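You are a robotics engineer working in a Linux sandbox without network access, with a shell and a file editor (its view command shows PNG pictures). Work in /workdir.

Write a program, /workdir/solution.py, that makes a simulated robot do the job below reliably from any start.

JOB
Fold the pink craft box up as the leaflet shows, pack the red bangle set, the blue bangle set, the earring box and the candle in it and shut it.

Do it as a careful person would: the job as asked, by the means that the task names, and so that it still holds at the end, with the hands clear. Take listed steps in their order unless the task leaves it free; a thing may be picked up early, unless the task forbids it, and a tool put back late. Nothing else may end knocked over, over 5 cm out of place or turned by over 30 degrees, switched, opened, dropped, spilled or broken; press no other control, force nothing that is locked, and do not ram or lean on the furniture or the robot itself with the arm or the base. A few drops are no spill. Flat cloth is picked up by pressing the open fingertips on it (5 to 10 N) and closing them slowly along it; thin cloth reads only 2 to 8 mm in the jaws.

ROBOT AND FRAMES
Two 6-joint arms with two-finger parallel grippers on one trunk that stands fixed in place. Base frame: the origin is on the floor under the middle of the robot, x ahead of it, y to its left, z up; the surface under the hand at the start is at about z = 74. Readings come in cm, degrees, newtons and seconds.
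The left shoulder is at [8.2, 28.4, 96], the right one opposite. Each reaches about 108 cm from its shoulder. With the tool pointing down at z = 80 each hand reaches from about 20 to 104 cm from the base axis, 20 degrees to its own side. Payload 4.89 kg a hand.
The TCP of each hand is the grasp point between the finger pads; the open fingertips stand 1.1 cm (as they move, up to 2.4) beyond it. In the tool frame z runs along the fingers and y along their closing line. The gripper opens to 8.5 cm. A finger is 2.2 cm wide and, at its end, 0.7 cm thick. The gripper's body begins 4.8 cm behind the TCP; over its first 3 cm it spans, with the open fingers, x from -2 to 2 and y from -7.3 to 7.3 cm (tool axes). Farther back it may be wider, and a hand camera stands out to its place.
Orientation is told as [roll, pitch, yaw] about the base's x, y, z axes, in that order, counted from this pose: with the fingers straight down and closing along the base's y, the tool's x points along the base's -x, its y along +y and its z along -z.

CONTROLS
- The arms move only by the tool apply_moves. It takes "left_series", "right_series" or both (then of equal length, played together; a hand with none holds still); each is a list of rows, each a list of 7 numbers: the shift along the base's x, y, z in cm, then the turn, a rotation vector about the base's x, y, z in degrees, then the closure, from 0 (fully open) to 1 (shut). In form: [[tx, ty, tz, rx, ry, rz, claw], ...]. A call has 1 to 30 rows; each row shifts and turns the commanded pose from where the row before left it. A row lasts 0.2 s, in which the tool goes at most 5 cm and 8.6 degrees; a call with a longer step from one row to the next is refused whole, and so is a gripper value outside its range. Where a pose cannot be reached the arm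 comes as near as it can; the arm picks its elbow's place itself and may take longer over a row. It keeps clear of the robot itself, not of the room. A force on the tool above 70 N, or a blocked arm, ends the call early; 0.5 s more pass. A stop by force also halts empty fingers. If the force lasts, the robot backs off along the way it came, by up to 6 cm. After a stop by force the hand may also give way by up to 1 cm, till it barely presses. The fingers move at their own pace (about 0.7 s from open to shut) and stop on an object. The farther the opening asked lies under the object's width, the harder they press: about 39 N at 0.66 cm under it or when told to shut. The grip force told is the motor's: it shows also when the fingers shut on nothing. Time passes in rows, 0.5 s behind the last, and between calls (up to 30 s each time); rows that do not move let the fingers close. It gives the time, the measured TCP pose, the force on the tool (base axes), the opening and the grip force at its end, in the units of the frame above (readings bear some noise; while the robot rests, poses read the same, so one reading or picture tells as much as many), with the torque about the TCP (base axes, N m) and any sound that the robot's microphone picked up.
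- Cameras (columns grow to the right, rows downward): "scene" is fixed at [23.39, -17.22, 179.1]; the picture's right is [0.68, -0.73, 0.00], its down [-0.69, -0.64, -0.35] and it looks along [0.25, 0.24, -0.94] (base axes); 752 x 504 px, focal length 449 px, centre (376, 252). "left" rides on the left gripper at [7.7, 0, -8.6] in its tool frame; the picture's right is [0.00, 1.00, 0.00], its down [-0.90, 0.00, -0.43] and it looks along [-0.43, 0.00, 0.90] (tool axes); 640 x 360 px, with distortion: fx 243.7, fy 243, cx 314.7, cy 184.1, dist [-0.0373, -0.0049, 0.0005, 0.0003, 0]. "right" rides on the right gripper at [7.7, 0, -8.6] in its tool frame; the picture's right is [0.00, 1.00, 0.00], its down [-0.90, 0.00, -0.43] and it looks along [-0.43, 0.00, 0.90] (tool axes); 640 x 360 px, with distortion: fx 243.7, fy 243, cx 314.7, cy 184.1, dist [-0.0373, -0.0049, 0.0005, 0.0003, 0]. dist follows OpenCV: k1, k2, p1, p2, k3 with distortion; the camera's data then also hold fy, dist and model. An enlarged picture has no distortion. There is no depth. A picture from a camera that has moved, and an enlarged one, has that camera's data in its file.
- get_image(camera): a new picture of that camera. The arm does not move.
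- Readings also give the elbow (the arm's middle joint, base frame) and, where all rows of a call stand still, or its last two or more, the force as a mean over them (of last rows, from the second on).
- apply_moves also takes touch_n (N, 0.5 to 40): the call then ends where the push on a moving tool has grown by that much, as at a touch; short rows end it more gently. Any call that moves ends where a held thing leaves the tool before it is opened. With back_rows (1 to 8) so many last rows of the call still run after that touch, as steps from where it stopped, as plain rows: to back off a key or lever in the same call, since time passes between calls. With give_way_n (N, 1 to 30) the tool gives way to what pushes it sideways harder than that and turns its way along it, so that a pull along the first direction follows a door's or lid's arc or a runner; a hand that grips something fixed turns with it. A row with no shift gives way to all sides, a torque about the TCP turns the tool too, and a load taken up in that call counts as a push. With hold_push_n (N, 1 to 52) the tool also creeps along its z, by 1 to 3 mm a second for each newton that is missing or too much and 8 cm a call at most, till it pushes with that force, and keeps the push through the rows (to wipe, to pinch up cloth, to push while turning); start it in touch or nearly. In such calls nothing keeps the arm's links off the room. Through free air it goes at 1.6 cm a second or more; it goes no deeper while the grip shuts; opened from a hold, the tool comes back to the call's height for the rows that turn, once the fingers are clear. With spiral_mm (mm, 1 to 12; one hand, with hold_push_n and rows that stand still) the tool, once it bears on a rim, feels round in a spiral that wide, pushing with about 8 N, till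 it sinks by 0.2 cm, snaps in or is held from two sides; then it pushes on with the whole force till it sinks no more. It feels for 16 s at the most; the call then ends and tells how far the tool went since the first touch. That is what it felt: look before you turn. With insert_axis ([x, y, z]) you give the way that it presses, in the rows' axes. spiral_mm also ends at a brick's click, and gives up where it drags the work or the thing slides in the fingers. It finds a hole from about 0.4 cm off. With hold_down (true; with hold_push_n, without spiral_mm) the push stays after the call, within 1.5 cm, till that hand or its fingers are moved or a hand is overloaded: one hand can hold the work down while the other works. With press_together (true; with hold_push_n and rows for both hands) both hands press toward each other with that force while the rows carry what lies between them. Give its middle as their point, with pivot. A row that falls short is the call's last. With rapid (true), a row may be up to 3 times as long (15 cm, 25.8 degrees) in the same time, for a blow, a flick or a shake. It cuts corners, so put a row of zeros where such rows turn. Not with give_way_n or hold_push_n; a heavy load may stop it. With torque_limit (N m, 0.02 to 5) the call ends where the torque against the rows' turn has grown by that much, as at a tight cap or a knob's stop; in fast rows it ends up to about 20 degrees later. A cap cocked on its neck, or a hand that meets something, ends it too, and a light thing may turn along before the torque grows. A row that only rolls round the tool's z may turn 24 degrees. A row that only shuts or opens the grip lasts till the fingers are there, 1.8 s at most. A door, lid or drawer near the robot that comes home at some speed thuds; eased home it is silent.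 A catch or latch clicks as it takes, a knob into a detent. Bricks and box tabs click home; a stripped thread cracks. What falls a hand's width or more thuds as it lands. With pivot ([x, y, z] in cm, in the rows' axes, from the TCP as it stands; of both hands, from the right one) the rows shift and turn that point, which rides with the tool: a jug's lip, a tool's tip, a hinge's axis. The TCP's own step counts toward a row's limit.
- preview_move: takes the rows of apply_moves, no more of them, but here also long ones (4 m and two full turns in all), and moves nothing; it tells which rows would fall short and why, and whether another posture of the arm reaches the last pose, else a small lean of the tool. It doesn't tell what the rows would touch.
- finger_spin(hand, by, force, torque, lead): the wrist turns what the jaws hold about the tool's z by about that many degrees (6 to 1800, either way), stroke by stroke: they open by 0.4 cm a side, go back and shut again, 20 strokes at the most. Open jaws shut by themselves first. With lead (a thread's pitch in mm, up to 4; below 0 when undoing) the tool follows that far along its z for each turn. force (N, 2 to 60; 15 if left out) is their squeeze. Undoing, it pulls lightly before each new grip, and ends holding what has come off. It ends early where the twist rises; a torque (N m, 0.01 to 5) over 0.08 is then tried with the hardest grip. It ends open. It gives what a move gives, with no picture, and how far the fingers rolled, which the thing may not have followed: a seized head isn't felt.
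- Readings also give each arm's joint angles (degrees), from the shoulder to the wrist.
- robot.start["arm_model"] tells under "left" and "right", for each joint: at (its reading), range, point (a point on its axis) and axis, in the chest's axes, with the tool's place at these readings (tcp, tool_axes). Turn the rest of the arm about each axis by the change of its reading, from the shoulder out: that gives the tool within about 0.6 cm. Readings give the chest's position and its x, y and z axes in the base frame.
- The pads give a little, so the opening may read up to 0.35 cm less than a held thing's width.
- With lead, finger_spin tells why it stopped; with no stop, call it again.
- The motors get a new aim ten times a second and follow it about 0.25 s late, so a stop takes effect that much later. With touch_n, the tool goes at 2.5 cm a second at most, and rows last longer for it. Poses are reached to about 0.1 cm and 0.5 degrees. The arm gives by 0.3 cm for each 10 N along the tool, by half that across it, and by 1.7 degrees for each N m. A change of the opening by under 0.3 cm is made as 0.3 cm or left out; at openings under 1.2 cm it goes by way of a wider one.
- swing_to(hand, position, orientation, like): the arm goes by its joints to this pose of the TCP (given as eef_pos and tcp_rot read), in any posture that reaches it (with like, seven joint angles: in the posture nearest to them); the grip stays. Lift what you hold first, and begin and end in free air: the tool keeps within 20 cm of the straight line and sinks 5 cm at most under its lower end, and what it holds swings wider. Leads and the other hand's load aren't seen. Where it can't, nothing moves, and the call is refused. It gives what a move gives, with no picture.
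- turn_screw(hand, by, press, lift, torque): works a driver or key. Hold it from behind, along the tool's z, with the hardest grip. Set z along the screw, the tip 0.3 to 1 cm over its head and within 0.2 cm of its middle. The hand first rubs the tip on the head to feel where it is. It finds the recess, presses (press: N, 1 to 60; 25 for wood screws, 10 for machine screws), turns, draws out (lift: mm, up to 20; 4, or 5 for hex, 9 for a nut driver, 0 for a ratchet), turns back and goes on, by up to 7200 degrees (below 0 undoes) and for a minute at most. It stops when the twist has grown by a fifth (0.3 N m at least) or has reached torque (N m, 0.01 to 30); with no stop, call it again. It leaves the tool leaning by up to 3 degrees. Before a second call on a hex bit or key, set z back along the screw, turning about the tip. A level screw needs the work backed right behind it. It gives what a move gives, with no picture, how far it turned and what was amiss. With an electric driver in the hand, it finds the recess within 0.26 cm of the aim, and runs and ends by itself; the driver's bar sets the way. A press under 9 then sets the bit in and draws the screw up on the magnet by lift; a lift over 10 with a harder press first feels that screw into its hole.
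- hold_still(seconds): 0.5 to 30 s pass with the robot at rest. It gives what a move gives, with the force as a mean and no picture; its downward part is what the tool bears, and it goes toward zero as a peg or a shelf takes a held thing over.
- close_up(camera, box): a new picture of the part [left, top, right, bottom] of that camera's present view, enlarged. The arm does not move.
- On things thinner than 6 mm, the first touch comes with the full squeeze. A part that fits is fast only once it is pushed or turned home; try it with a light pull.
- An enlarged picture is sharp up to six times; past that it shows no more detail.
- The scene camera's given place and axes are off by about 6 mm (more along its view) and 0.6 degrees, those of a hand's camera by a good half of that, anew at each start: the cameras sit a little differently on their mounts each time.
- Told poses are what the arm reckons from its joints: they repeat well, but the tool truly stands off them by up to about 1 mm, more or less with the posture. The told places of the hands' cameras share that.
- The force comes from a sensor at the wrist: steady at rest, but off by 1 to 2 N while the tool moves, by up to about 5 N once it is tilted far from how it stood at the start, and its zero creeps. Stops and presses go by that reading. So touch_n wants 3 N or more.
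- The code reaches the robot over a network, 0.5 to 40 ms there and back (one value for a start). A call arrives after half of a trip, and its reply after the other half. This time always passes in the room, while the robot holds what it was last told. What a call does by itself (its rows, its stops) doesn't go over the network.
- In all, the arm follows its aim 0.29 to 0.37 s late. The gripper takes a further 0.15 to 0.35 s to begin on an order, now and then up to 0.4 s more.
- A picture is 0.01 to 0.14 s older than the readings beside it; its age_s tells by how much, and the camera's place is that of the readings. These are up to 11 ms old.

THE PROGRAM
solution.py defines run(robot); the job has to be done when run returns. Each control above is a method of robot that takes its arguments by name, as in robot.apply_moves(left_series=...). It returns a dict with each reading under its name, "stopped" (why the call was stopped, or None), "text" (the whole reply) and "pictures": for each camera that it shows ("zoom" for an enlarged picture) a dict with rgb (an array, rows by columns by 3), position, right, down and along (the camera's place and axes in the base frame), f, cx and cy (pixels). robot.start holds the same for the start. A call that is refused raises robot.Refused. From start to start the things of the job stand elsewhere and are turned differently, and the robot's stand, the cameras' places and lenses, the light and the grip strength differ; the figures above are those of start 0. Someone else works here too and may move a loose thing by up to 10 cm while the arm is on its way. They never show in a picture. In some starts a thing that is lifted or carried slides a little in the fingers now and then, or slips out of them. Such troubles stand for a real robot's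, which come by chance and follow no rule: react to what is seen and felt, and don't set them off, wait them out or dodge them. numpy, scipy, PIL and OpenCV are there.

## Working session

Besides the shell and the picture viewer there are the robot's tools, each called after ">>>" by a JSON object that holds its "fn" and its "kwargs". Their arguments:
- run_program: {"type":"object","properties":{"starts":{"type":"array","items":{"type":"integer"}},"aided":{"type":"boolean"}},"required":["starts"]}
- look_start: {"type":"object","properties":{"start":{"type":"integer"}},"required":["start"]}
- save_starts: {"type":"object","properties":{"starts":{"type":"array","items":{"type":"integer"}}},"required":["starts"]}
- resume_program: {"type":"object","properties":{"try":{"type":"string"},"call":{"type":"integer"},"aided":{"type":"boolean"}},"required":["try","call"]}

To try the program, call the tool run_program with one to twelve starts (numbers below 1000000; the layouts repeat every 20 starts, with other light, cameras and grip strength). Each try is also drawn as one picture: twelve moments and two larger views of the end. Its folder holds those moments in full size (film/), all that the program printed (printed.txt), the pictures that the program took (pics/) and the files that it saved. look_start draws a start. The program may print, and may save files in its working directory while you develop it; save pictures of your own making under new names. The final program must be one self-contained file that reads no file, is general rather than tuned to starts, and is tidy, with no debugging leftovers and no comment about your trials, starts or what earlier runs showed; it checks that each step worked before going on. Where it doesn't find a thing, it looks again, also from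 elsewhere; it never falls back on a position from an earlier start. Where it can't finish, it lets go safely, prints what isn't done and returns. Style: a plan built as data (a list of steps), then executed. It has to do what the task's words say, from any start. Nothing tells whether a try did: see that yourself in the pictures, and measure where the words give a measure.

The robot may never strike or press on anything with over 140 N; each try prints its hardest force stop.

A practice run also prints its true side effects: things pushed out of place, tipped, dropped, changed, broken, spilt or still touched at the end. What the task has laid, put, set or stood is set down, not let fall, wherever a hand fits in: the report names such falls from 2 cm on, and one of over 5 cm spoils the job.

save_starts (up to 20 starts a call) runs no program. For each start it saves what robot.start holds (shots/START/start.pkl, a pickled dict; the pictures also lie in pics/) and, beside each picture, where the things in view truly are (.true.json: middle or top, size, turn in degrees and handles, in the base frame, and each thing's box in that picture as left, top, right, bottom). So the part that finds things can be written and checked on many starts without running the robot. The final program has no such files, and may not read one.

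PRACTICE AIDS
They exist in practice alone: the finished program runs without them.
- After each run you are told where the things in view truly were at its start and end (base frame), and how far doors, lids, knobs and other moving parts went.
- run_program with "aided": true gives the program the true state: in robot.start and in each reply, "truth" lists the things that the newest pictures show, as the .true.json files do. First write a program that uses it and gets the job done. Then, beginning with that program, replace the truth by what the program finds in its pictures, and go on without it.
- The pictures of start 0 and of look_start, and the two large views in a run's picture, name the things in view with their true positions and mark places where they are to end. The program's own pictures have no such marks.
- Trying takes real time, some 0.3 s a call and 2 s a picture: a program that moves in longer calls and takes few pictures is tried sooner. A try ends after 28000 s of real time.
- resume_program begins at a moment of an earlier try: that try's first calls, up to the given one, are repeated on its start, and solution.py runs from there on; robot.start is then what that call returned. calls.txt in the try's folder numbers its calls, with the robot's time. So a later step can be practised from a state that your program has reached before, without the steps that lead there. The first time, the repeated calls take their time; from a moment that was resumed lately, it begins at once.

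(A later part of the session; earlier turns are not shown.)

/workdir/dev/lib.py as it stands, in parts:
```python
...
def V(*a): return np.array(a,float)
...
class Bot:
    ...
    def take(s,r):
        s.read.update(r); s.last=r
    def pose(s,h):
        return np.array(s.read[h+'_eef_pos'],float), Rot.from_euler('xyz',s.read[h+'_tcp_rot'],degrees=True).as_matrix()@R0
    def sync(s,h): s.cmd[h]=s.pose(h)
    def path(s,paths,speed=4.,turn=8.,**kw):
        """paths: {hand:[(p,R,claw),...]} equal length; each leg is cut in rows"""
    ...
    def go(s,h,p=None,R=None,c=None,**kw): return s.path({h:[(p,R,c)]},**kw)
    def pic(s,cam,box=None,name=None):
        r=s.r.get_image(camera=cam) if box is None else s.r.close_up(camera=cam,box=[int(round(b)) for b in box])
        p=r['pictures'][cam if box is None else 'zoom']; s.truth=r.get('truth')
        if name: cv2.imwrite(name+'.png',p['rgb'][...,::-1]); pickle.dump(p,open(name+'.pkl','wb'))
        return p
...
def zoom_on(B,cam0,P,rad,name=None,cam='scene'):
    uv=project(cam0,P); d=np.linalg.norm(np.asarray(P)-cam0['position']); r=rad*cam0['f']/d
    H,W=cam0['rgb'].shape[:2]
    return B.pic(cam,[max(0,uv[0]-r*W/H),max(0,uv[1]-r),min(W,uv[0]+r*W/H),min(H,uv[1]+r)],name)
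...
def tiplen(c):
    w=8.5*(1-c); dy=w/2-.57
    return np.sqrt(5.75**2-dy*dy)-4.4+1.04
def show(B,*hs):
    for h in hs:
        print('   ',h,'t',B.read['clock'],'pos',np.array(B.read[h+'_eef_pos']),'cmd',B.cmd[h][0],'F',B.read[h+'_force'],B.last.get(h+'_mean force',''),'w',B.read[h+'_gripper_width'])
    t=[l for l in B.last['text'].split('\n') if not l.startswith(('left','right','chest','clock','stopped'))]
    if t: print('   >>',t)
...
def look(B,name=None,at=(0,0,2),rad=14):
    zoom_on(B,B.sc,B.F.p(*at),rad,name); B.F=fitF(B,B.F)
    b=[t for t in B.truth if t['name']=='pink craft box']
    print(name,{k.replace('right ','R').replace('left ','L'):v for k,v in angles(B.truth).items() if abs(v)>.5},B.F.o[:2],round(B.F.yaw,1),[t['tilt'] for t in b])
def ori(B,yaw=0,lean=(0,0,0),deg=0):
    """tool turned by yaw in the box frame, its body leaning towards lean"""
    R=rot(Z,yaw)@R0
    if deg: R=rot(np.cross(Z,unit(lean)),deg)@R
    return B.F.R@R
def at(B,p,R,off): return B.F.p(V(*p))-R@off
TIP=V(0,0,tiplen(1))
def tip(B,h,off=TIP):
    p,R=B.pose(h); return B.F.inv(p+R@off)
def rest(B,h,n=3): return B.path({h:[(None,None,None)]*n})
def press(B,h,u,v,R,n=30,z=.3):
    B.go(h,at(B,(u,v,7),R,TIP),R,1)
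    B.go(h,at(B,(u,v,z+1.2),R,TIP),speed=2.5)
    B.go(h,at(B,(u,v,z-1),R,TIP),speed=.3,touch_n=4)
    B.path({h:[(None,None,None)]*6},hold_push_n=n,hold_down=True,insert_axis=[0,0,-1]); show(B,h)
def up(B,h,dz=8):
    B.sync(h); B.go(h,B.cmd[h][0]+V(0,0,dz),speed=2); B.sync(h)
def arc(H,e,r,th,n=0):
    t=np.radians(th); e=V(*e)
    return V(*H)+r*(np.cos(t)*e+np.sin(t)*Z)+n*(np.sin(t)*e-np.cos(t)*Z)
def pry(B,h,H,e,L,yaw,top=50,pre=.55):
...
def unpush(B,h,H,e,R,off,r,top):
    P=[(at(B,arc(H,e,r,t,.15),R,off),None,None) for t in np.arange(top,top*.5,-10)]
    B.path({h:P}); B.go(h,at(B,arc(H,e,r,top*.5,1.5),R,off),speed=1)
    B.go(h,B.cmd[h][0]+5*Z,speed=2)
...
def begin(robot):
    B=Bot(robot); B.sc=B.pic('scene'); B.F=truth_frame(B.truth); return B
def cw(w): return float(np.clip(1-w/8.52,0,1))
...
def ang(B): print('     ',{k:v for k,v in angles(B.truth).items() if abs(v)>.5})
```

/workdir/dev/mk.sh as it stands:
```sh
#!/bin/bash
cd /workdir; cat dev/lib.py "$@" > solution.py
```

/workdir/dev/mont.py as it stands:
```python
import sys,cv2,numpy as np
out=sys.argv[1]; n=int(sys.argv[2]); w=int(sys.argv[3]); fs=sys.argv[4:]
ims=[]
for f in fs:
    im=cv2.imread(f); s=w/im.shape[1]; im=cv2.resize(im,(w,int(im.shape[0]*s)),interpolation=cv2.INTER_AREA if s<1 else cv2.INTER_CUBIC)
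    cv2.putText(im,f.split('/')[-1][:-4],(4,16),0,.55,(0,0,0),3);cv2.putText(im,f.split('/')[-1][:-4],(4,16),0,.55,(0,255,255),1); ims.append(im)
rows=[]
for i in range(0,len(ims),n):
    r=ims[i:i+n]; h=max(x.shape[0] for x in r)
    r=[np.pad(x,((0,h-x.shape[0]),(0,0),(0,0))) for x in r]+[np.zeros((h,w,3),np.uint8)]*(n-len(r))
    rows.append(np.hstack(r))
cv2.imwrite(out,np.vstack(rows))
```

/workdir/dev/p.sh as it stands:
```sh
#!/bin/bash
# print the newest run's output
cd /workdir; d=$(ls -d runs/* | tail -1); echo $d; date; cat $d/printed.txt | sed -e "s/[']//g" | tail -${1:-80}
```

```bash
cd /workdir && tail -4 runs/021_start5/calls.txt && cat >> dev/lib.py <<'EOF'
def lookat(B,name,at=(0,0,2),rad=14):
    look(B,name,at,rad)
def fold(B,h,H,e,L,yaw,top,lean=15,wait=0,r=None,start=15):
    """push a pried panel over with the shut fingers"""
    R=ori(B,yaw,e,lean); side=-np.sign((B.F.R@V(*e))@R[:,1]); off=V(0,side*.7,tiplen(1))
    r=r or L-1.1
    B.go(h,at(B,arc(H,e,L+1.5,0)+3.5*Z,R,off),R,1); rest(B,h)
    B.go(h,at(B,arc(H,e,L+.8,0)+.25*Z,R,off),speed=1)
    P=[]
    for t in np.arange(start,top+.1,5):
        p=arc(H,e,L,t,.15)-(L-r)*Z*min(1,t/30) if t<90 else arc(H,e,r,t,.15)
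        p[2]=max(p[2],.35)
        P.append((at(B,p,R,off),None,None))
    B.path({h:P},speed=.6); rest(B,h,3+int(wait*5)); show(B,h)
    return R,off,r
EOF
cat > dev/e10.py <<'EOF'
def run(robot):
    B=begin(robot); look(B)
    h,o='right','left'
    B.go(o,B.F.p(14,14,18),ori(B,0))
    R=ori(B,90)
    B.go(h,at(B,(-6.4,0,8),R,TIP),R,1); B.go(h,at(B,(-6.4,0,5.6),R,TIP),speed=2)
    B.go(h,at(B,(-6.4,0,3.8),R,TIP),speed=.2); rest(B,h); show(B,h); print(tip(B,h)); look(B,'seat',at=(-5,0,2))
    B.go(h,at(B,(-6.4,0,4.55),R,TIP),speed=.4); show(B,h)
    B.go(h,at(B,(-11.4,0,4.55),R,TIP),speed=.7); show(B,h); up(B,h,8); look(B,'drag',at=(0,0,2))
    for h,o,sv in (('right','left',-1),('left','right',1)):
        B.go(h,B.F.p(19.5,sv*16,14),ori(B),1)
        press(B,o,19.5,-sv*4.,ori(B,0,(0,-sv,0),22),32)
        H=(19.5,sv*7.7,.15); e=(0,sv,0)
        look(B,at=(10,0,0))
        pry(B,h,H,e,3.75,0,top=70); look(B,at=(19,0,0))
        R,off,r=fold(B,h,H,e,3.75,0,175,wait=1); look(B,f'over{sv}',at=(19,0,0))
        unpush(B,h,H,e,R,off,r,170); look(B,at=(19,0,0))
        up(B,h,4); B.go(h,B.F.p(19,sv*20,16),ori(B)); up(B,o,10); look(B,at=(10,0,0))
    h,o='right','left'
    B.go(h,B.F.p(26,-3,14),ori(B,90),1)
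    press(B,o,13.5,0,ori(B,-90,(-1,.7,0),22),30); look(B,at=(10,0,0))
    H=(24.95,0,.15); e=(1,0,0)
    pry(B,h,H,e,3.8,90,top=70); look(B,at=(19,0,0))
    R,off,r=fold(B,h,H,e,3.8,90,125,wait=1,lean=10); look(B,'overf',at=(19,0,0))
    unpush(B,h,H,e,R,off,r,125); look(B,'flap',at=(19,0,0)); up(B,o,10); B.go(h,B.F.p(19,-20,16),ori(B)); look(B,'end',at=(12,0,0),rad=18)
EOF
sh dev/mk.sh dev/e10.py
```

```text
177 239.3 s close_up
178 239.4 s get_image
179 240.8 s apply_moves
180 240.8 s close_up
```

>>> {"fn": "resume_program", "kwargs": {"try": "runs/021_start5", "call": 179, "aided": true}}

```text
start 5: the program ran to its end; ended at 398 s after 101 calls; force stops 3, the hardest at 70 N; side effects: none; picture: runs/022_start5/film.png
truly, at the start (base frame, cm): pink craft box middle [49.8, -9.0, 74.1], turned -87.0 degrees; bangle set middle [35.6, 11.1, 74.9], turned -89.0 degrees; pink craft box inside top [50.0, -9.0, 74.3], turned -87.0 degrees; bangle set middle [57.1, -31.7, 74.9], turned 58.0 degrees; earring box middle [67.0, 12.1, 74.9], turned -125.0 degrees; candle middle [45.9, -32.7, 74.9], turned 6.0 degrees; pearl coil middle [60.6, -48.4, 74.5], turned 170.0 degrees; pink craft box left back ear middle [58.5, 1.9, 74.1], turned to 0.0 degrees (shut 90.0, open 0.0); pink craft box left lid wing middle [67.8, 1.4, 74.1], turned to 0.0 degrees (shut 90.0, open 0.0); pearl coil middle [54.0, -48.4, 74.5], turned 40.0 degrees; pink craft box left side middle [49.2, 1.4, 74.1], turned to 0.0 degrees (shut 90.0, open 0.0); pearl coil middle [60.6, -55.0, 74.5], turned -80.0 degrees; pearl coil middle [54.0, -55.0, 74.5], turned -150.0 degrees; pearl coil middle [47.4, -48.4, 74.5], turned 110.0 degrees; pink craft box right back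 ear middle [59.8, -18.8, 74.1], turned to 0.0 degrees (shut 90.0, open 0.0); pink craft box back wall middle [59.2, -8.5, 74.1], turned to -0.0 degrees (shut 90.0, open 0.0)
truly, at the end (base frame, cm): pink craft box middle [50.7, -9.2, 74.2], turned -85.0 degrees; bangle set middle [35.6, 11.1, 74.9], turned -89.0 degrees; pink craft box inside top [50.9, -9.2, 74.3], turned -85.0 degrees; bangle set middle [57.1, -31.7, 74.9], turned 58.0 degrees; earring box middle [67.0, 12.1, 74.9], turned -125.0 degrees; candle middle [45.9, -32.7, 74.9], turned 6.0 degrees; pink craft box right back ear middle [58.0, -15.0, 77.0], turned to 89.9 degrees (shut 90.0, open 0.0); pink craft box lid middle [69.0, -7.7, 74.1], turned to 0.0 degrees (shut 90.0, open 0.0); pink craft box back wall middle [60.1, -8.4, 74.2], turned to -0.0 degrees (shut 90.0, open 0.0); pink craft box left back ear middle [56.9, -2.4, 77.0], turned to 92.3 degrees (shut 90.0, open 0.0); pink craft box right lid wing middle [70.0, -17.1, 74.2], turned to 0.9 degrees (shut 90.0, open 0.0); pink craft box left lid wing middle [68.5, 1.7, 74.2], turned to 0.2 degrees (shut 90.0, open 0.0); pink craft box lid flap middle [77.4, -7.0, 74.2], turned to 0.4 degrees (shut 90.0, open 0.0); pink craft box right side middle [51.4, -18.0, 76.3], turned to 73.5 degrees (shut 90.0, open 0.0); pink craft box left side middle [50.0, -0.5, 76.3], turned to 73.8 degrees (shut 90.0, open 0.0); craft box leaflet middle [90.4, -9.9, 87.3], turned -90.0 degrees
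truly, parts that move: pink craft box left back ear turns from 90 (shut) to 0 (open) degrees: 0 at the start, 0 to 92.4 on the way, 92.3 at the end; pink craft box left lid wing turns from 90 (shut) to 0 (open) degrees: 0 at the start, 0 to 0.2 on the way, 0.2 at the end; pink craft box left side turns from 90 (shut) to 0 (open) degrees: 0 at the start, 0 to 91.8 on the way, 73.8 at the end; pink craft box right back ear turns from 90 (shut) to 0 (open) degrees: 0 at the start, 0 to 90 on the way, 89.9 at the end; pink craft box back wall turns from 90 (shut) to 0 (open) degrees: -0 at the start, -0.2 to 0.9 on the way, -0 at the end; pink craft box wall top turns from 90 (shut) to 0 (open) degrees: 86.8 at the start, 68.6 to 87.2 on the way, 69.9 at the end; pink craft box inner wall turns from 90 (shut) to 0 (open) degrees: 62.5 at the start, 59.5 to 111.4 on the way, 59.5 at the end; pink craft box front wall turns from 90 (shut) to 0 (open) degrees: 88.3 at the start, 88.3 to 90.6 on the way, 89.7 at the end
2, 0.2]  w 5.93
   >> ['stops so far: 1, the hardest at 70 N']
    left t 339.3 pos [65.65 -8.29 82.33] cmd [69.41 -1.48 80.94] F [0.2, 0.3, -0.2]  w 5.93
   >> ['stops so far: 1, the hardest at 70 N']
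None {'Rlid wing': 0.9, 'Lback ear': 92.3, 'Rback ear': 89.9, 'Lside': 74.0, 'Rside': 73.7} [50.69 -9.2 ] 4.9 [0]
    left t 354.7 pos [ 66.27 -14.74  80.68] cmd [69.57 -1.2  76.63] F [-2.3, 3.9, 8.3] [-2.07, 3.86, 8.28] w 0.0
   >> ['stops so far: 1, the hardest at 70 N']
over1 {'Rlid wing': 0.9, 'Rback ear': 89.9, 'Rside': 73.5, 'Lback ear': 92.3, 'Lside': 73.9} [50.71 -9.2 ] 4.9 [0]
None {'Rlid wing': 0.9, 'Rback ear': 89.9, 'Lback ear': 92.3, 'Rside': 73.5, 'Lside': 73.9} [50.71 -9.2 ] 4.9 [0]
None {'Rlid wing': 0.9, 'Rback ear': 89.9, 'Lback ear': 92.3, 'Rside': 73.5, 'Lside': 73.8} [50.69 -9.2 ] 4.9 [0]
STOP stopped in row 1 (left hand): the force on the tool changed by as much
    left t 370.3 pos [ 65.69 -10.1   84.62] cmd [ 65.67 -10.12  86.94] F [-4.4, 2.4, 14.7] [-3.05, 1.37, 9.56] w 0.0
   >> ['stops so far: 1, the hardest at 70 N']
None {'Rback ear': 89.9, 'Rlid wing': 0.9, 'Lback ear': 92.3, 'Rside': 73.5, 'Lside': 73.8} [50.69 -9.2 ] 4.9 [0]
STOP stopped in row 3 (right hand): the force on the tool changed by as muc
table 0.6485753936300125
    right t 376.6 pos [77.01 -7.52 76.87] cmd [76.07 -7.02 76.74] F [-4.0, -1.6, 2.0]  w 6.0
   >> ['stops so far: 1, the hardest at 70 N']
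    right t 381.8 pos [74.93 -7.7  79.79] cmd [73.93 -7.21 79.87] F [6.9, 1.5, -4.9]  w 6.0
   >> ['stops so far: 1, the hardest at 70 N']
None {'Rback ear': 89.9, 'Rlid wing': 0.9, 'Lback ear': 92.3, 'Rside': 73.5, 'Lside': 73.8} [50.69 -9.2 ] 4.9 [0]
STOP stopped in row 2 (right hand): the force on the tool passed its limit at 70 N (the readings are from after the stop); the commanded pose is now the measured one
STOP stopped in row 3 (right hand): the force on the tool passed its limit at 70 N (the readings are from after the stop); the commanded pose is now the measured one
    right t 390.6 pos [80.55 -6.69 79.32] cmd [80.6  -6.62 79.34] F [-7.3, -1.2, 3.4] [-7.13, -1.37, 3.2] w 0.0
   >> ['stops so far: 3, the hardest at 70 N']
overf {'Rback ear': 89.9, 'Rlid wing': 0.9, 'Lback ear': 92.3, 'Rside': 73.5, 'Lside': 73.8} [50.69 -9.2 ] 4.9 [0]
flap {'Rback ear': 89.9, 'Rlid wing': 0.9, 'Lback ear': 92.3, 'Rside': 73.5, 'Lside': 73.8} [50.69 -9.2 ] 4.9 [0]
end {'Rback ear': 89.9, 'Lback ear': 92.3, 'Rlid wing': 0.9, 'Rside': 73.5, 'Lside': 73.8} [50.69 -9.2 ] 4.9 [0]
```

```bash
cd /workdir && dev/p.sh | head -40
```

```text
runs/022_start5
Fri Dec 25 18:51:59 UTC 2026
None {wall top: 69.7, inner wall: 108.7, front wall: 89.8, Lback ear: 92.4, Rback ear: 90.0, Lside: 89.3, Rside: 89.9} [50.34 -9.06] 4.5 [0]
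    right t 249.3 pos [43.94 -9.53 81.33] cmd [43.96 -9.56 80.16] F [-5.0, -4.6, 31.1] [-5.15, -4.73, 30.91] w 0.0
[-6.42  0.03  4.97]
seat {wall top: 69.2, inner wall: 108.9, front wall: 90.6, Lback ear: 92.4, Lside: 88.3, Rside: 88.3, Rback ear: 90.0} [50.36 -9.06] 4.5 [0]
    right t 250.4 pos [43.91 -9.53 81.35] cmd [43.98 -9.56 80.91] F [-4.2, -2.2, 13.4]  w 0.0
    right t 252.6 pos [38.91 -9.88 80.93] cmd [38.99 -9.95 80.91] F [0.1, -0.6, -0.2]  w 0.0
drag {Lback ear: 92.4, wall top: 70.0, Rback ear: 90.0, front wall: 89.7, inner wall: 108.0, Lside: 88.3, Rside: 88.3} [50.36 -9.04] 4.5 [0]
STOP stopped in row 3 (left hand): the force on the tool changed by as much
    left t 262.8 pos [60.26 -9.27 76.72] cmd [60.26 -9.29 76.83] F [-8.7, 6.4, 31.2] [-7.17, 5.24, 25.5] w 0.0
None {Rback ear: 90.0, Lback ear: 92.4, lid: 0.7, Rside: 88.3, Lside: 88.3, inner wall: 107.8, wall top: 69.9} [50.36 -9.04] 4.5 [0]
STOP stopped in row 8 (right hand): the force on the tool changed by as muc
table 0.09858495564837821
    right t 269.9 pos [ 70.73 -16.44  76.52] cmd [ 70.44 -15.66  76.19] F [1.5, -34.3, 10.1]  w 6.08
    right t 275.1 pos [ 70.2  -14.59  77.87] cmd [ 70.28 -13.55  79.27] F [-0.9, -39.5, -24.1]  w 5.6
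None {Rlid wing: 0.9, Rback ear: 90.0, Lback ear: 92.4, Rside: 74.3, Lside: 74.7, inner wall: 59.7} [50.29 -8.3 ] 5.6 [0]
    right t 291.5 pos [ 70.76 -12.78  76.79] cmd [ 70.32 -12.72  76.63] F [9.0, -8.1, 4.7] [8.79, -8.36, 4.75] w 0.0
over-1 {Rback ear: 90.0, Lback ear: 92.3, Rside: 74.1, Lside: 74.5, inner wall: 59.6} [50.49 -8.8 ] 4.9 [0]
None {Rback ear: 90.0, Lback ear: 92.3, lid: 0.7, Rside: 74.0, Lside: 74.4, inner wall: 59.6} [50.46 -9.19] 4.6 [0]
None {Rback ear: 90.0, Lback ear: 92.3, Rside: 74.0, Lside: 74.4, inner wall: 59.6} [50.46 -9.09] 4.6 [0]
STOP stopped in row 6 (right hand): the force on the tool changed by as muc
    right t 308.1 pos [ 70.3  -12.39  76.52] cmd [ 70.28 -12.35  76.66] F [-11.3, -0.3, 32.9] [-9.28, -0.55, 25.76] w 0.0
None {Rback ear: 90.0, Lback ear: 92.3, Rside: 74.0, Lside: 74.3, inner wall: 59.5} [50.46 -9.09] 4.6 [0]
STOP stopped in row 3 (left hand): the force on the tool passed its limit at 70 N (the readings are from after the stop) (hand on the other arm); the commanded pose is now the measured one
table 1.7668027517006246
    left t 334.1 pos [65.42 -6.22 79.22] cmd [69.24  0.63 77.86] F [-0.5, 0.2, 0.2]  w 5.93
   >> [stops so far: 1, the hardest at 70 N]
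    left t 339.3 pos [65.65 -8.29 82.33] cmd [69.41 -1.48 80.94] F [0.2, 0.3, -0.2]  w 5.93
   >> [stops so far: 1, the hardest at 70 N]
None {Rlid wing: 0.9, Lback ear: 92.3, Rback ear: 89.9, Lside: 74.0, Rside: 73.7} [50.69 -9.2 ] 4.9 [0]
    left t 354.7 pos [ 66.27 -14.74  80.68] cmd [69.57 -1.2  76.63] F [-2.3, 3.9, 8.3] [-2.07, 3.86, 8.28] w 0.0
   >> [stops so far: 1, the hardest at 70 N]
over1 {Rlid wing: 0.9, Rback ear: 89.9, Rside: 73.5, Lback ear: 92.3, Lside: 73.9} [50.71 -9.2 ] 4.9 [0]
None {Rlid wing: 0.9, Rback ear: 89.9, Lback ear: 92.3, Rside: 73.5, Lside: 73.9} [50.71 -9.2 ] 4.9 [0]
None {Rlid wing: 0.9, Rback ear: 89.9, Lback ear: 92.3, Rside: 73.5, Lside: 73.8} [50.69 -9.2 ] 4.9 [0]
STOP stopped in row 1 (left hand): the force on the tool changed by as much
    left t 370.3 pos [ 65.69 -10.1   84.62] cmd [ 65.67 -10.12  86.94] F [-4.4, 2.4, 14.7] [-3.05, 1.37, 9.56] w 0.0
   >> [stops so far: 1, the hardest at 70 N]
None {Rback ear: 89.9, Rlid wing: 0.9, Lback ear: 92.3, Rside: 73.5, Lside: 73.8} [50.69 -9.2 ] 4.9 [0]
```

View /workdir/runs/022_start5/film.png

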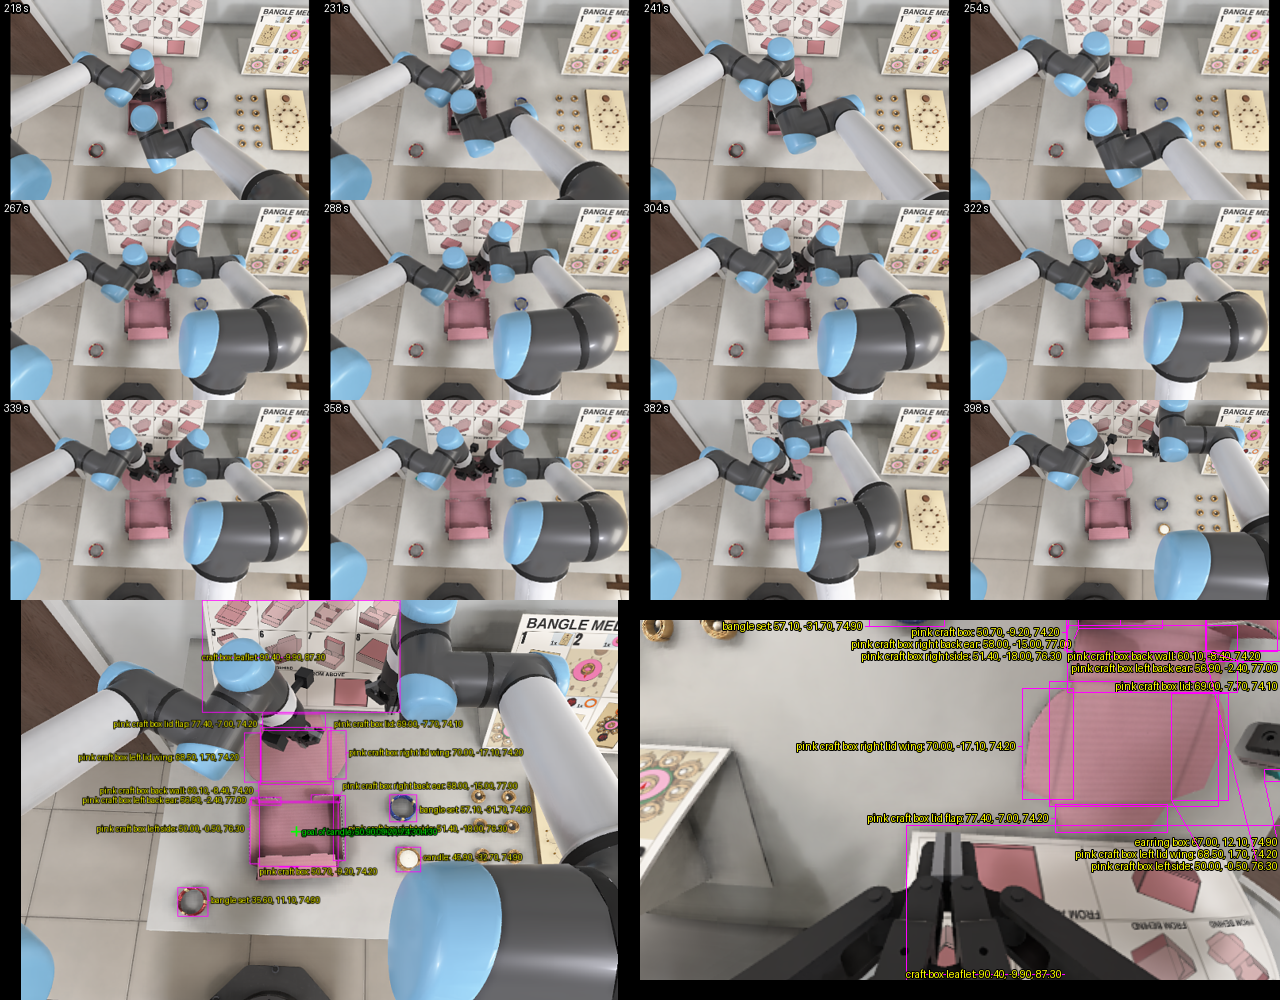

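```bash
cd /workdir && python - <<'EOF'
import pickle,json
s=pickle.load(open('shots/5/start.pkl','rb'))
print(json.dumps(s['arm_model'],indent=None)[:3500])
print([k for k in s])
EOF
```

```text
{"left": {"at": [16.6, 15.96, 0.0, 86.67, 102.75, 90.06, 16.54], "range": [[-170.0, 170.0], [-95.0, 112.0], [0.0, 0.0], [2.0, 164.0], [-66.0, 273.0], [-170.0, 170.0], [-175.0, 175.0]], "point": [[6.0, 42.0, 0.0], [2.06, 28.77, 0.0], [2.06, 28.77, 0.0], [17.0, 37.99, 40.86], [53.66, 27.06, 32.29], [50.03, 14.89, 32.29], [59.63, 12.04, 22.31]], "axis": [[0.0, 0.0, -1.0], [0.2857, 0.9583, 0.0], [0.0, 0.0, 0.0], [0.2857, 0.9583, 0.0], [-0.2857, -0.9583, 0.0], [0.9583, -0.2857, 0.002], [-0.0022, -0.0004, 1.0]], "slides": [false, false, false, false, false, false, false], "tcp": [59.67, 12.05, 8.11], "tool_axes": [[-1.0, 0.0011, -0.0022], [0.0011, 1.0, 0.0004], [0.0022, 0.0004, -1.0]]}, "right": {"at": [-9.66, 11.74, 0.0, 92.14, 103.95, 90.13, -9.71], "range": [[-170.0, 170.0], [-95.0, 112.0], [0.0, 0.0], [2.0, 164.0], [-66.0, 273.0], [-170.0, 170.0], [-175.0, 175.0]], "point": [[6.0, -42.0, 0.0], [8.32, -28.4, 0.0], [8.32, -28.4, 0.0], [14.65, -42.76, 41.61], [52.16, -49.14, 32.21], [54.29, -36.62, 32.21], [64.16, -38.33, 22.22]], "axis": [[0.0, 0.0, 1.0], [0.1677, 0.9858, 0.0], [0.0, 0.0, 0.0], [0.1677, 0.9858, 0.0], [-0.1677, -0.9858, 0.0], [-0.9858, 0.1677, -0.0011], [0.0007, -0.0025, -1.0]], "slides": [false, false, false, false, false, false, false], "tcp": [64.17, -38.36, 8.01], "tool_axes": [[-1.0, -0.0009, -0.0007], [-0.0009, 1.0, -0.0025], [0.0007, -0.0025, -1.0]]}}
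['stopped', 'text', 'clock', 'left_eef_pos', 'left_tcp_rot', 'left_force', 'left_ft_torque', 'left_gripper_width', 'left_finger_force', 'left_joint angles', 'left_elbow', 'right_eef_pos', 'right_tcp_rot', 'right_force', 'right_ft_torque', 'right_gripper_width', 'right_finger_force', 'right_joint angles', 'right_elbow', 'chest position', 'chest axes', 'pictures', 'arm_model']
```

```bash
cd /workdir && sed -n 156,170p runs/021_start5/calls.txt | tr '\n' '|'; cat > dev/e9.py <<'EOF'
def run(robot):
    B=begin(robot); look(B)
    h,o='right','left'; e=(-1,0,0)
    R=ori(B,90,e,0); side=np.sign(B.F.R[:,0]@R[:,1])
    B.claw[h]=cw(.5)
    B.go(h,at(B,(-6.85,0,2.3),R,TIP),R,cw(.5),turn=2); rest(B,h); show(B,h); B.pic(o); ang(B); print(B.read[h+'_finger_force'])
    for i in range(5):
        B.go(h,B.cmd[h][0]-.5*Z,speed=.2); rest(B,h); show(B,h); B.pic(o); ang(B); print(B.read[h+'_finger_force'])
        if B.read[h+'_force'][2]>48: break
    B.sync(h); B.go(h,None,None,cw(3)); rest(B,h); up(B,h,8); look(B,'end',at=(-5,0,2)); B.pic(h,name='hend')
    up(B,o,8); look(B,'end2',at=(-5,0,2))
EOF
sh dev/mk.sh dev/e9.py
```

```text
156 219.5 s get_image|157 219.6 s close_up|158 221.1 s apply_moves|159 223.4 s apply_moves|160 224.6 s apply_moves|161 224.6 s get_image|162 226.2 s apply_moves|163 227.3 s apply_moves|164 227.4 s get_image|165 228.4 s apply_moves|166 229.6 s apply_moves|167 229.6 s get_image|168 230.6 s apply_moves|169 231.8 s apply_moves|170 231.8 s get_image|
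```

>>> {"fn": "resume_program", "kwargs": {"try": "runs/021_start5", "call": 163, "aided": true}}

```text
start 5: the program ran to its end; ended at 248 s after 27 calls; force stops 0; side effects: none; picture: runs/023_start5/film.png
truly, at the start (base frame, cm): pink craft box middle [49.8, -9.0, 74.1], turned -87.0 degrees; bangle set middle [35.6, 11.1, 74.9], turned -89.0 degrees; pink craft box inside top [50.0, -9.0, 74.3], turned -87.0 degrees; bangle set middle [57.1, -31.7, 74.9], turned 58.0 degrees; earring box middle [67.0, 12.1, 74.9], turned -125.0 degrees; candle middle [45.9, -32.7, 74.9], turned 6.0 degrees; pearl coil middle [60.6, -48.4, 74.5], turned 170.0 degrees; pink craft box left back ear middle [58.5, 1.9, 74.1], turned to 0.0 degrees (shut 90.0, open 0.0); pink craft box left lid wing middle [67.8, 1.4, 74.1], turned to 0.0 degrees (shut 90.0, open 0.0); pearl coil middle [54.0, -48.4, 74.5], turned 40.0 degrees; pink craft box left side middle [49.2, 1.4, 74.1], turned to 0.0 degrees (shut 90.0, open 0.0); pearl coil middle [60.6, -55.0, 74.5], turned -80.0 degrees; pearl coil middle [54.0, -55.0, 74.5], turned -150.0 degrees; pearl coil middle [47.4, -48.4, 74.5], turned 110.0 degrees; pink craft box right back ear middle [59.8, -18.8, 74.1], turned to 0.0 degrees (shut 90.0, open 0.0); pink craft box back wall middle [59.2, -8.5, 74.1], turned to -0.0 degrees (shut 90.0, open 0.0)
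truly, at the end (base frame, cm): pink craft box middle [50.3, -9.1, 74.1], turned -85.0 degrees; bangle set middle [35.6, 11.1, 74.9], turned -89.0 degrees; pink craft box inside top [50.5, -9.0, 74.3], turned -85.0 degrees; bangle set middle [57.1, -31.7, 74.9], turned 58.0 degrees; earring box middle [67.0, 12.1, 74.9], turned -125.0 degrees; candle middle [45.9, -32.7, 74.9], turned 6.0 degrees; pink craft box wall top middle [43.5, -9.6, 78.8], turned to 71.7 degrees (shut 90.0, open 0.0); pink craft box inner wall middle [43.8, -9.6, 76.6], turned to 106.9 degrees (shut 90.0, open 0.0); pink craft box front wall middle [43.1, -9.6, 76.4], turned to 89.7 degrees (shut 90.0, open 0.0); pink craft box right front ear middle [43.9, -14.8, 76.3], turned to 89.6 degrees (shut 90.0, open 0.0); pink craft box left front ear middle [43.1, -4.4, 76.3], turned to 89.6 degrees (shut 90.0, open 0.0); pink craft box left back ear middle [56.5, -3.0, 76.3], turned to 92.5 degrees (shut 90.0, open 0.0); pink craft box right back ear middle [57.5, -14.0, 76.3], turned to 90.3 degrees (shut 90.0, open 0.0); pink craft box back wall middle [59.7, -8.3, 74.2], turned to 0.0 degrees (shut 90.0, open 0.0); pink craft box right side middle [50.9, -17.1, 76.4], turned to 91.9 degrees (shut 90.0, open 0.0); pink craft box left side middle [49.6, -1.0, 76.4], turned to 91.2 degrees (shut 90.0, open 0.0)
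truly, parts that move: pink craft box left back ear turns from 90 (shut) to 0 (open) degrees: 0 at the start, 0 to 92.5 on the way, 92.5 at the end; pink craft box left lid wing turns from 90 (shut) to 0 (open) degrees: 0 at the start, 0 to 0 on the way, 0 at the end; pink craft box left side turns from 90 (shut) to 0 (open) degrees: 0 at the start, 0 to 91.8 on the way, 91.2 at the end; pink craft box right back ear turns from 90 (shut) to 0 (open) degrees: 0 at the start, 0 to 90.3 on the way, 90.3 at the end; pink craft box back wall turns from 90 (shut) to 0 (open) degrees: -0 at the start, -0 to 1 on the way, 0 at the end; pink craft box wall top turns from 90 (shut) to 0 (open) degrees: 86.8 at the start, 68.3 to 87.2 on the way, 71.7 at the end; pink craft box inner wall turns from 90 (shut) to 0 (open) degrees: 62.5 at the start, 62.5 to 111.7 on the way, 106.9 at the end; pink craft box front wall turns from 90 (shut) to 0 (open) degrees: 88.3 at the start, 88.3 to 90.5 on the way, 89.7 at the end
 'front wall': 90.5, 'back wall': 0.9, 'Rback ear': 88.4, 'Lback ear': 90.7, 'Lside': 91.7, 'Rside': 91.8} [50.36 -9.04] 4.5 [1]
    right t 230.2 pos [43.61 -9.6  78.56] cmd [43.53 -9.58 78.66] F [3.3, -0.7, -0.7] [3.56, -0.56, -1.04] w 0.91
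      {'wall top': 68.3, 'inner wall': 111.7, 'front wall': 90.1, 'back wall': 0.9, 'right back ear': 88.3, 'left front ear': 89.7, 'right front ear': 89.7, 'left back ear': 90.4, 'right side': 92.0, 'left side': 91.7}
16.8
    right t 232.6 pos [43.58 -9.61 78.39] cmd [43.53 -9.58 78.16] F [-0.8, -1.9, 10.2] [-0.58, -2.07, 10.08] w 0.91
      {'wall top': 68.7, 'inner wall': 111.3, 'front wall': 90.1, 'back wall': 0.7, 'right back ear': 88.3, 'left front ear': 89.7, 'right front ear': 89.7, 'left back ear': 90.4, 'right side': 92.0, 'left side': 91.7}
16.9
    right t 235.0 pos [43.55 -9.59 78.32] cmd [43.53 -9.58 77.66] F [-1.2, -3.1, 20.9] [-0.95, -3.37, 21.18] w 0.91
      {'wall top': 70.0, 'inner wall': 110.1, 'front wall': 90.1, 'back wall': 0.6, 'right back ear': 88.2, 'left front ear': 89.7, 'right front ear': 89.7, 'left back ear': 90.4, 'left side': 91.7, 'right side': 92.0}
17.0
    right t 237.5 pos [43.56 -9.56 77.84] cmd [43.53 -9.58 77.16] F [-2.0, -0.5, 21.7] [-2.1, -0.45, 21.72] w 0.91
      {'wall top': 71.2, 'inner wall': 109.0, 'front wall': 90.0, 'left front ear': 89.6, 'right back ear': 88.3, 'right front ear': 89.6, 'left back ear': 90.4, 'left side': 91.7, 'right side': 92.0}
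16.4
    right t 239.9 pos [43.55 -9.56 77.36] cmd [43.53 -9.58 76.66] F [-2.3, -0.7, 21.6] [-2.19, -0.76, 21.76] w 0.91
      {'inner wall': 108.3, 'front wall': 89.9, 'wall top': 71.9, 'left front ear': 89.6, 'right front ear': 89.6, 'right back ear': 88.8, 'left back ear': 91.0, 'left side': 91.7, 'right side': 92.0}
17.3
    right t 242.3 pos [43.56 -9.56 76.87] cmd [43.53 -9.58 76.16] F [-2.7, -1.0, 21.3] [-2.74, -1.06, 21.5] w 0.91
      {'inner wall': 107.9, 'front wall': 89.9, 'wall top': 72.3, 'left front ear': 89.6, 'right front ear': 89.6, 'right back ear': 89.0, 'left back ear': 91.2, 'left side': 91.7, 'right side': 92.0}
17.2
end {'wall top': 71.7, 'Rback ear': 89.0, 'Lback ear': 91.1, 'inner wall': 106.9, 'front wall': 89.7, 'Rfront ear': 89.6, 'Lfront ear': 89.6, 'Rside': 92.0, 'Lside': 91.8} [50.36 -9.04] 4.5 [0]
end2 {'wall top': 71.7, 'inner wall': 106.9, 'front wall': 89.7, 'Rfront ear': 89.6, 'Lfront ear': 89.6, 'Lback ear': 92.5, 'Rback ear': 90.3, 'Rside': 91.9, 'Lside': 91.2} [50.26 -9.06] 4.5 [0]
```

```bash
cd /workdir && python - <<'EOF'
import json,glob,numpy as np,collections
D=collections.defaultdict(list)
for f in glob.glob('shots/*/pics/*.true.json'):
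    T=json.load(open(f)); T=T if isinstance(T,list) else T.get('things',T)
    b=[t for t in T if t['name']=='pink craft box']
    if not b: continue
    b=b[0]; y=np.radians(b['yaw']+90); R=np.array([[np.cos(y),-np.sin(y)],[np.sin(y),np.cos(y)]])
    for t in T:
        if t['name'].startswith('pink craft box'):
            k='centre' if 'centre' in t else 'top'
            c=(np.array(t[k][:2])-b['centre'][:2])@R
            p=(np.array(t['pivot'][:2])-b['centre'][:2])@R if 'pivot' in t else [0,0]
            D[t['name']].append([*c,t[k][2],*p,t.get('pivot',[0,0,0])[2],*t['size'][:3]] if len(t['size'])>2 else [*c,t[k][2],*p,0,*t['size'],0])
            ex=t
    
np.set_printoptions(precision=2,suppress=True,linewidth=200)
for k,v in D.items(): print(k[15:].ljust(18),len(v),np.mean(v,0))
print(ex)
EOF
cd runs/023_start5; ls *.png; python ../../dev/mont.py ../../pics/m.png 2 750 hend.png end2.png
```

```text
end.png
end2.png
film.png
hend.pngTraceback (most recent call last):
  File "<stdin>", line 13, in <module>
KeyError: 'size'
```

View /workdir/pics/m.png

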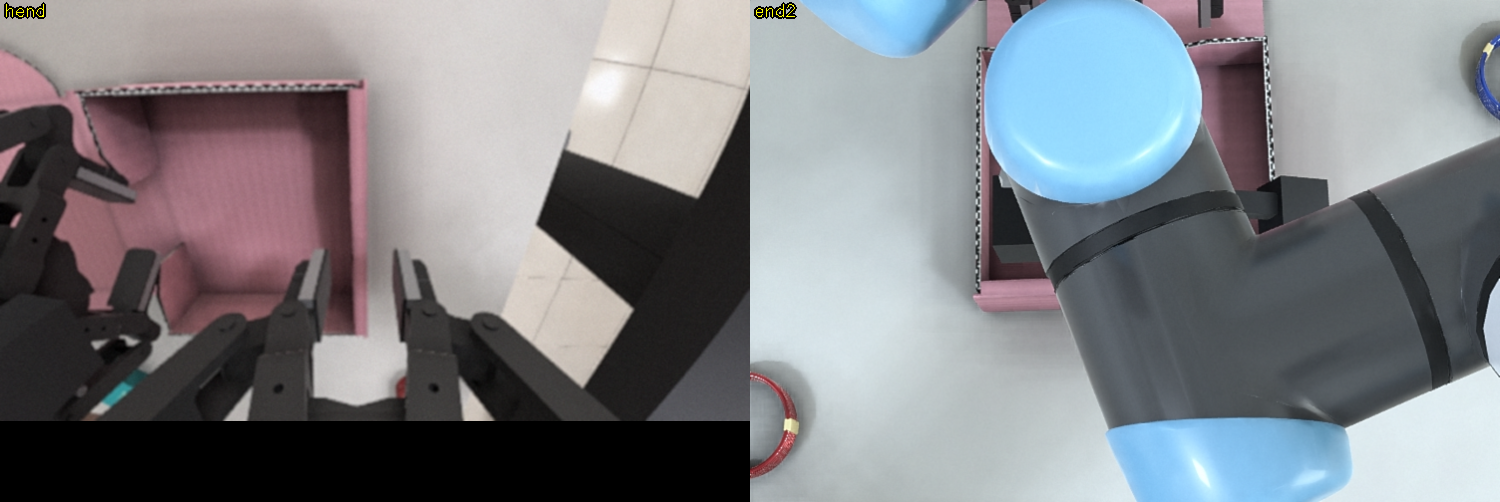

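```bash
cd /workdir && python - <<'EOF'
import json,glob,numpy as np,collections
D=collections.defaultdict(list);ex={}
for f in glob.glob('shots/*/pics/*.true.json'):
    T=json.load(open(f)); T=T if isinstance(T,list) else T.get('things',T)
    b=[t for t in T if t['name']=='pink craft box']
    for t in T: ex[t['name']]=t
    if not b: continue
    b=b[0]; y=np.radians(b['yaw']+90); R=np.array([[np.cos(y),-np.sin(y)],[np.sin(y),np.cos(y)]])
    for t in T:
        if t['name'].startswith('pink craft box') and 'pivot' in t:
            c=(np.array(t['centre'][:2])-b['centre'][:2])@R
            p=(np.array(t['pivot'][:2])-b['centre'][:2])@R
            D[t['name']].append([*c,t['centre'][2],*p,t['pivot'][2]])
np.set_printoptions(precision=2,suppress=True,linewidth=200)
for k,v in D.items(): print(k[15:].ljust(18),len(v),np.mean(v,0))
for k in ex:
    if 'pink craft' in k and ('inner' in k or 'top' in k or k.endswith('box') or 'inside' in k or 'lid' in k): print(ex[k])
print(list(ex))
EOF
```

```text
left back ear      45 [ 9.33 10.4  74.1   6.79 10.48 74.1 ]
left lid wing      51 [18.57  9.42 74.1  18.29  7.73 74.1 ]
left side          36 [-0.03 10.42 74.1  -0.02  8.14 74.1 ]
right lid wing     33 [18.59 -9.4  74.1  18.34 -7.69 74.1 ]
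lid flap           36 [26.77  0.   74.1  24.95 -0.   74.1 ]
right back ear     36 [  9.38 -10.4   74.1    6.84 -10.47  74.1 ]
lid                39 [18.3   0.02 74.1  11.66  0.02 74.1 ]
left front ear     18 [-9.67 10.37 74.1  -6.86 10.47 74.1 ]
back wall          33 [ 9.43  0.02 74.1   7.17  0.01 74.1 ]
front wall         12 [-9.44 -0.03 74.1  -7.19 -0.03 74.1 ]
wall top           12 [-12.03  -0.03  74.1  -11.72  -0.03  74.1 ]
inner wall         12 [-14.6   -0.07  74.1  -12.35  -0.02  74.1 ]
right side         18 [  0.04 -10.43  74.1    0.01  -8.14  74.1 ]
right front ear    18 [ -9.64 -10.42  74.1   -6.8  -10.51  74.1 ]
{'name': 'pink craft box', 'centre': [52.0, -4.5, 74.1], 'size': [16.3, 14.3, 0.3], 'yaw': -52.0, 'tilt': 0, 'foot_top_z': [74.0, 74.3], 'box': [16, -31, 157, 134]}
{'name': 'pink craft box inside', 'top': [52.1, -4.4, 74.3], 'size': [13.6, 10.6], 'yaw': -52.0}
{'name': 'pink craft box left lid wing', 'centre': [56.9, 19.0, 74.1], 'handles': [[56.8, 20.6, 74.1]], 'moves': 'turns', 'axis': [0.7, 0.71, 0.0], 'pivot': [57.9, 17.6, 74.1], 'now': 0.0, 'shut_open': [90.0, 0.0], 'box': [235, 121, 304, 179]}
{'name': 'pink craft box right lid wing', 'centre': [70.3, 5.8, 74.1], 'handles': [[71.9, 5.7, 74.1]], 'moves': 'turns', 'axis': [-0.7, -0.71, 0.0], 'pivot': [68.9, 6.8, 74.1], 'now': 0.0, 'shut_open': [90.0, 0.0], 'box': [178, 193, 236, 240]}
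{'name': 'pink craft box lid flap', 'centre': [69.4, 18.2, 74.1], 'handles': [[70.1, 19.0, 74.1]], 'moves': 'turns', 'axis': [0.71, -0.7, 0.0], 'pivot': [68.1, 16.9, 74.1], 'now': 0.0, 'shut_open': [90.0, 0.0], 'box': [241, 184, 307, 242]}
{'name': 'pink craft box lid', 'centre': [63.4, 12.2, 74.1], 'moves': 'turns', 'axis': [0.71, -0.7, 0.0], 'pivot': [58.8, 7.5, 74.1], 'now': -0.0, 'shut_open': [90.0, 0.0], 'box': [177, 123, 299, 237]}
{'name': 'pink craft box wall top', 'centre': [42.6, -12.0, 74.1], 'moves': 'turns', 'axis': [-0.62, 0.78, 0.0], 'pivot': [42.8, -11.8, 74.1], 'now': -0.0, 'shut_open': [90.0, 0.0], 'box': [-1, -48, 51, 40]}
{'name': 'pink craft box inner wall', 'centre': [40.6, -13.6, 74.1], 'handles': [[39.5, -14.5, 74.1]], 'moves': 'turns', 'axis': [-0.62, 0.78, 0.0], 'pivot': [42.3, -12.2, 74.1], 'now': -0.0, 'shut_open': [90.0, 0.0], 'box': [-20, -73, 57, 42]}
['pink craft box', 'bangle set', 'pink craft box inside', 'earring box', 'candle', 'pink craft box left back ear', 'pink craft box left lid wing', 'pink craft box left side', 'pink craft box right lid wing', 'pearl coil', 'pink craft box lid flap', 'pink craft box right back ear', 'pink craft box lid', 'pink craft box left front ear', 'pink craft box back wall', 'pink craft box front wall', 'pink craft box wall top', 'pink craft box inner wall', 'pink craft box right side', 'pink craft box right front ear', 'craft box leaflet', 'light switch rocker']
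```

```bash
cd /workdir && tail -3 runs/023_start5/calls.txt && python - <<'EOF'
s=open('dev/lib.py').read()
s=s.replace("        s.read.update(r); s.last=r\n","        s.read.update(r); s.last=r\n        for l in r.get('text','').split('\\n'):\n            if 'sound' in l or 'click' in l or 'hear' in l: print('SOUND',l)\n")
open('dev/lib.py','w').write(s)
EOF
cat > dev/e11.py <<'EOF'
def run(robot):
    B=begin(robot); look(B)
    h,o='right','left'; e=(-1,0,0)
    B.go(h,B.F.p(-8,-14,14),ori(B,90,(0,-1,0),15))
    R=ori(B,-180,(1,0,0),15); B.go(o,B.F.p(-3,0,7),R)
    c=B.pic(o,name='in0'); zoom_on(B,c,B.F.p(-6.5,4.5,.5),2.5,'in1',cam=o)
    B.go(o,B.F.p(-3,6,14),ori(B,-90,(0,1,0),25),1)
    R=ori(B,90,(0,-1,0),12)
    B.go(h,at(B,(-6.85,-3,8),R,TIP),R,cw(2.5)); B.go(h,at(B,(-6.85,-3,1.8),R,TIP),speed=1.5); B.go(h,None,None,cw(.3)); rest(B,h); show(B,h); look(B,at=(-5,0,2))
    R=ori(B,-90,(0,1,0),25); off=V(0,0,tiplen(1))
    B.go(o,at(B,(-6.6,5.5,7),R,TIP),R,1); B.go(o,at(B,(-6.6,5.5,5.6),R,TIP),speed=1)
    for i in range(4):
        B.go(o,B.cmd[o][0]-.5*Z,speed=.2); rest(B,o); show(B,o); B.pic(h); ang(B)
    B.go(h,None,None,cw(2.5)); rest(B,h); show(B,o); B.pic(h); ang(B)
    up(B,o,6); up(B,h,8); B.go(h,B.F.p(-8,-14,14),ori(B,90,(0,-1,0),15)); look(B,'end',at=(-5,0,2))
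    R=ori(B,-170,(1,0,0),15); B.go(o,B.F.p(-3,0,14),R); B.go(o,B.F.p(-3,0,7),R)
    c=B.pic(o,name='in2'); zoom_on(B,c,B.F.p(-6.5,4.5,.5),2.5,'in3',cam=o)
EOF
sh dev/mk.sh dev/e11.py
```

```text
188 246.7 s get_image
189 248.2 s apply_moves
190 248.2 s close_up
```

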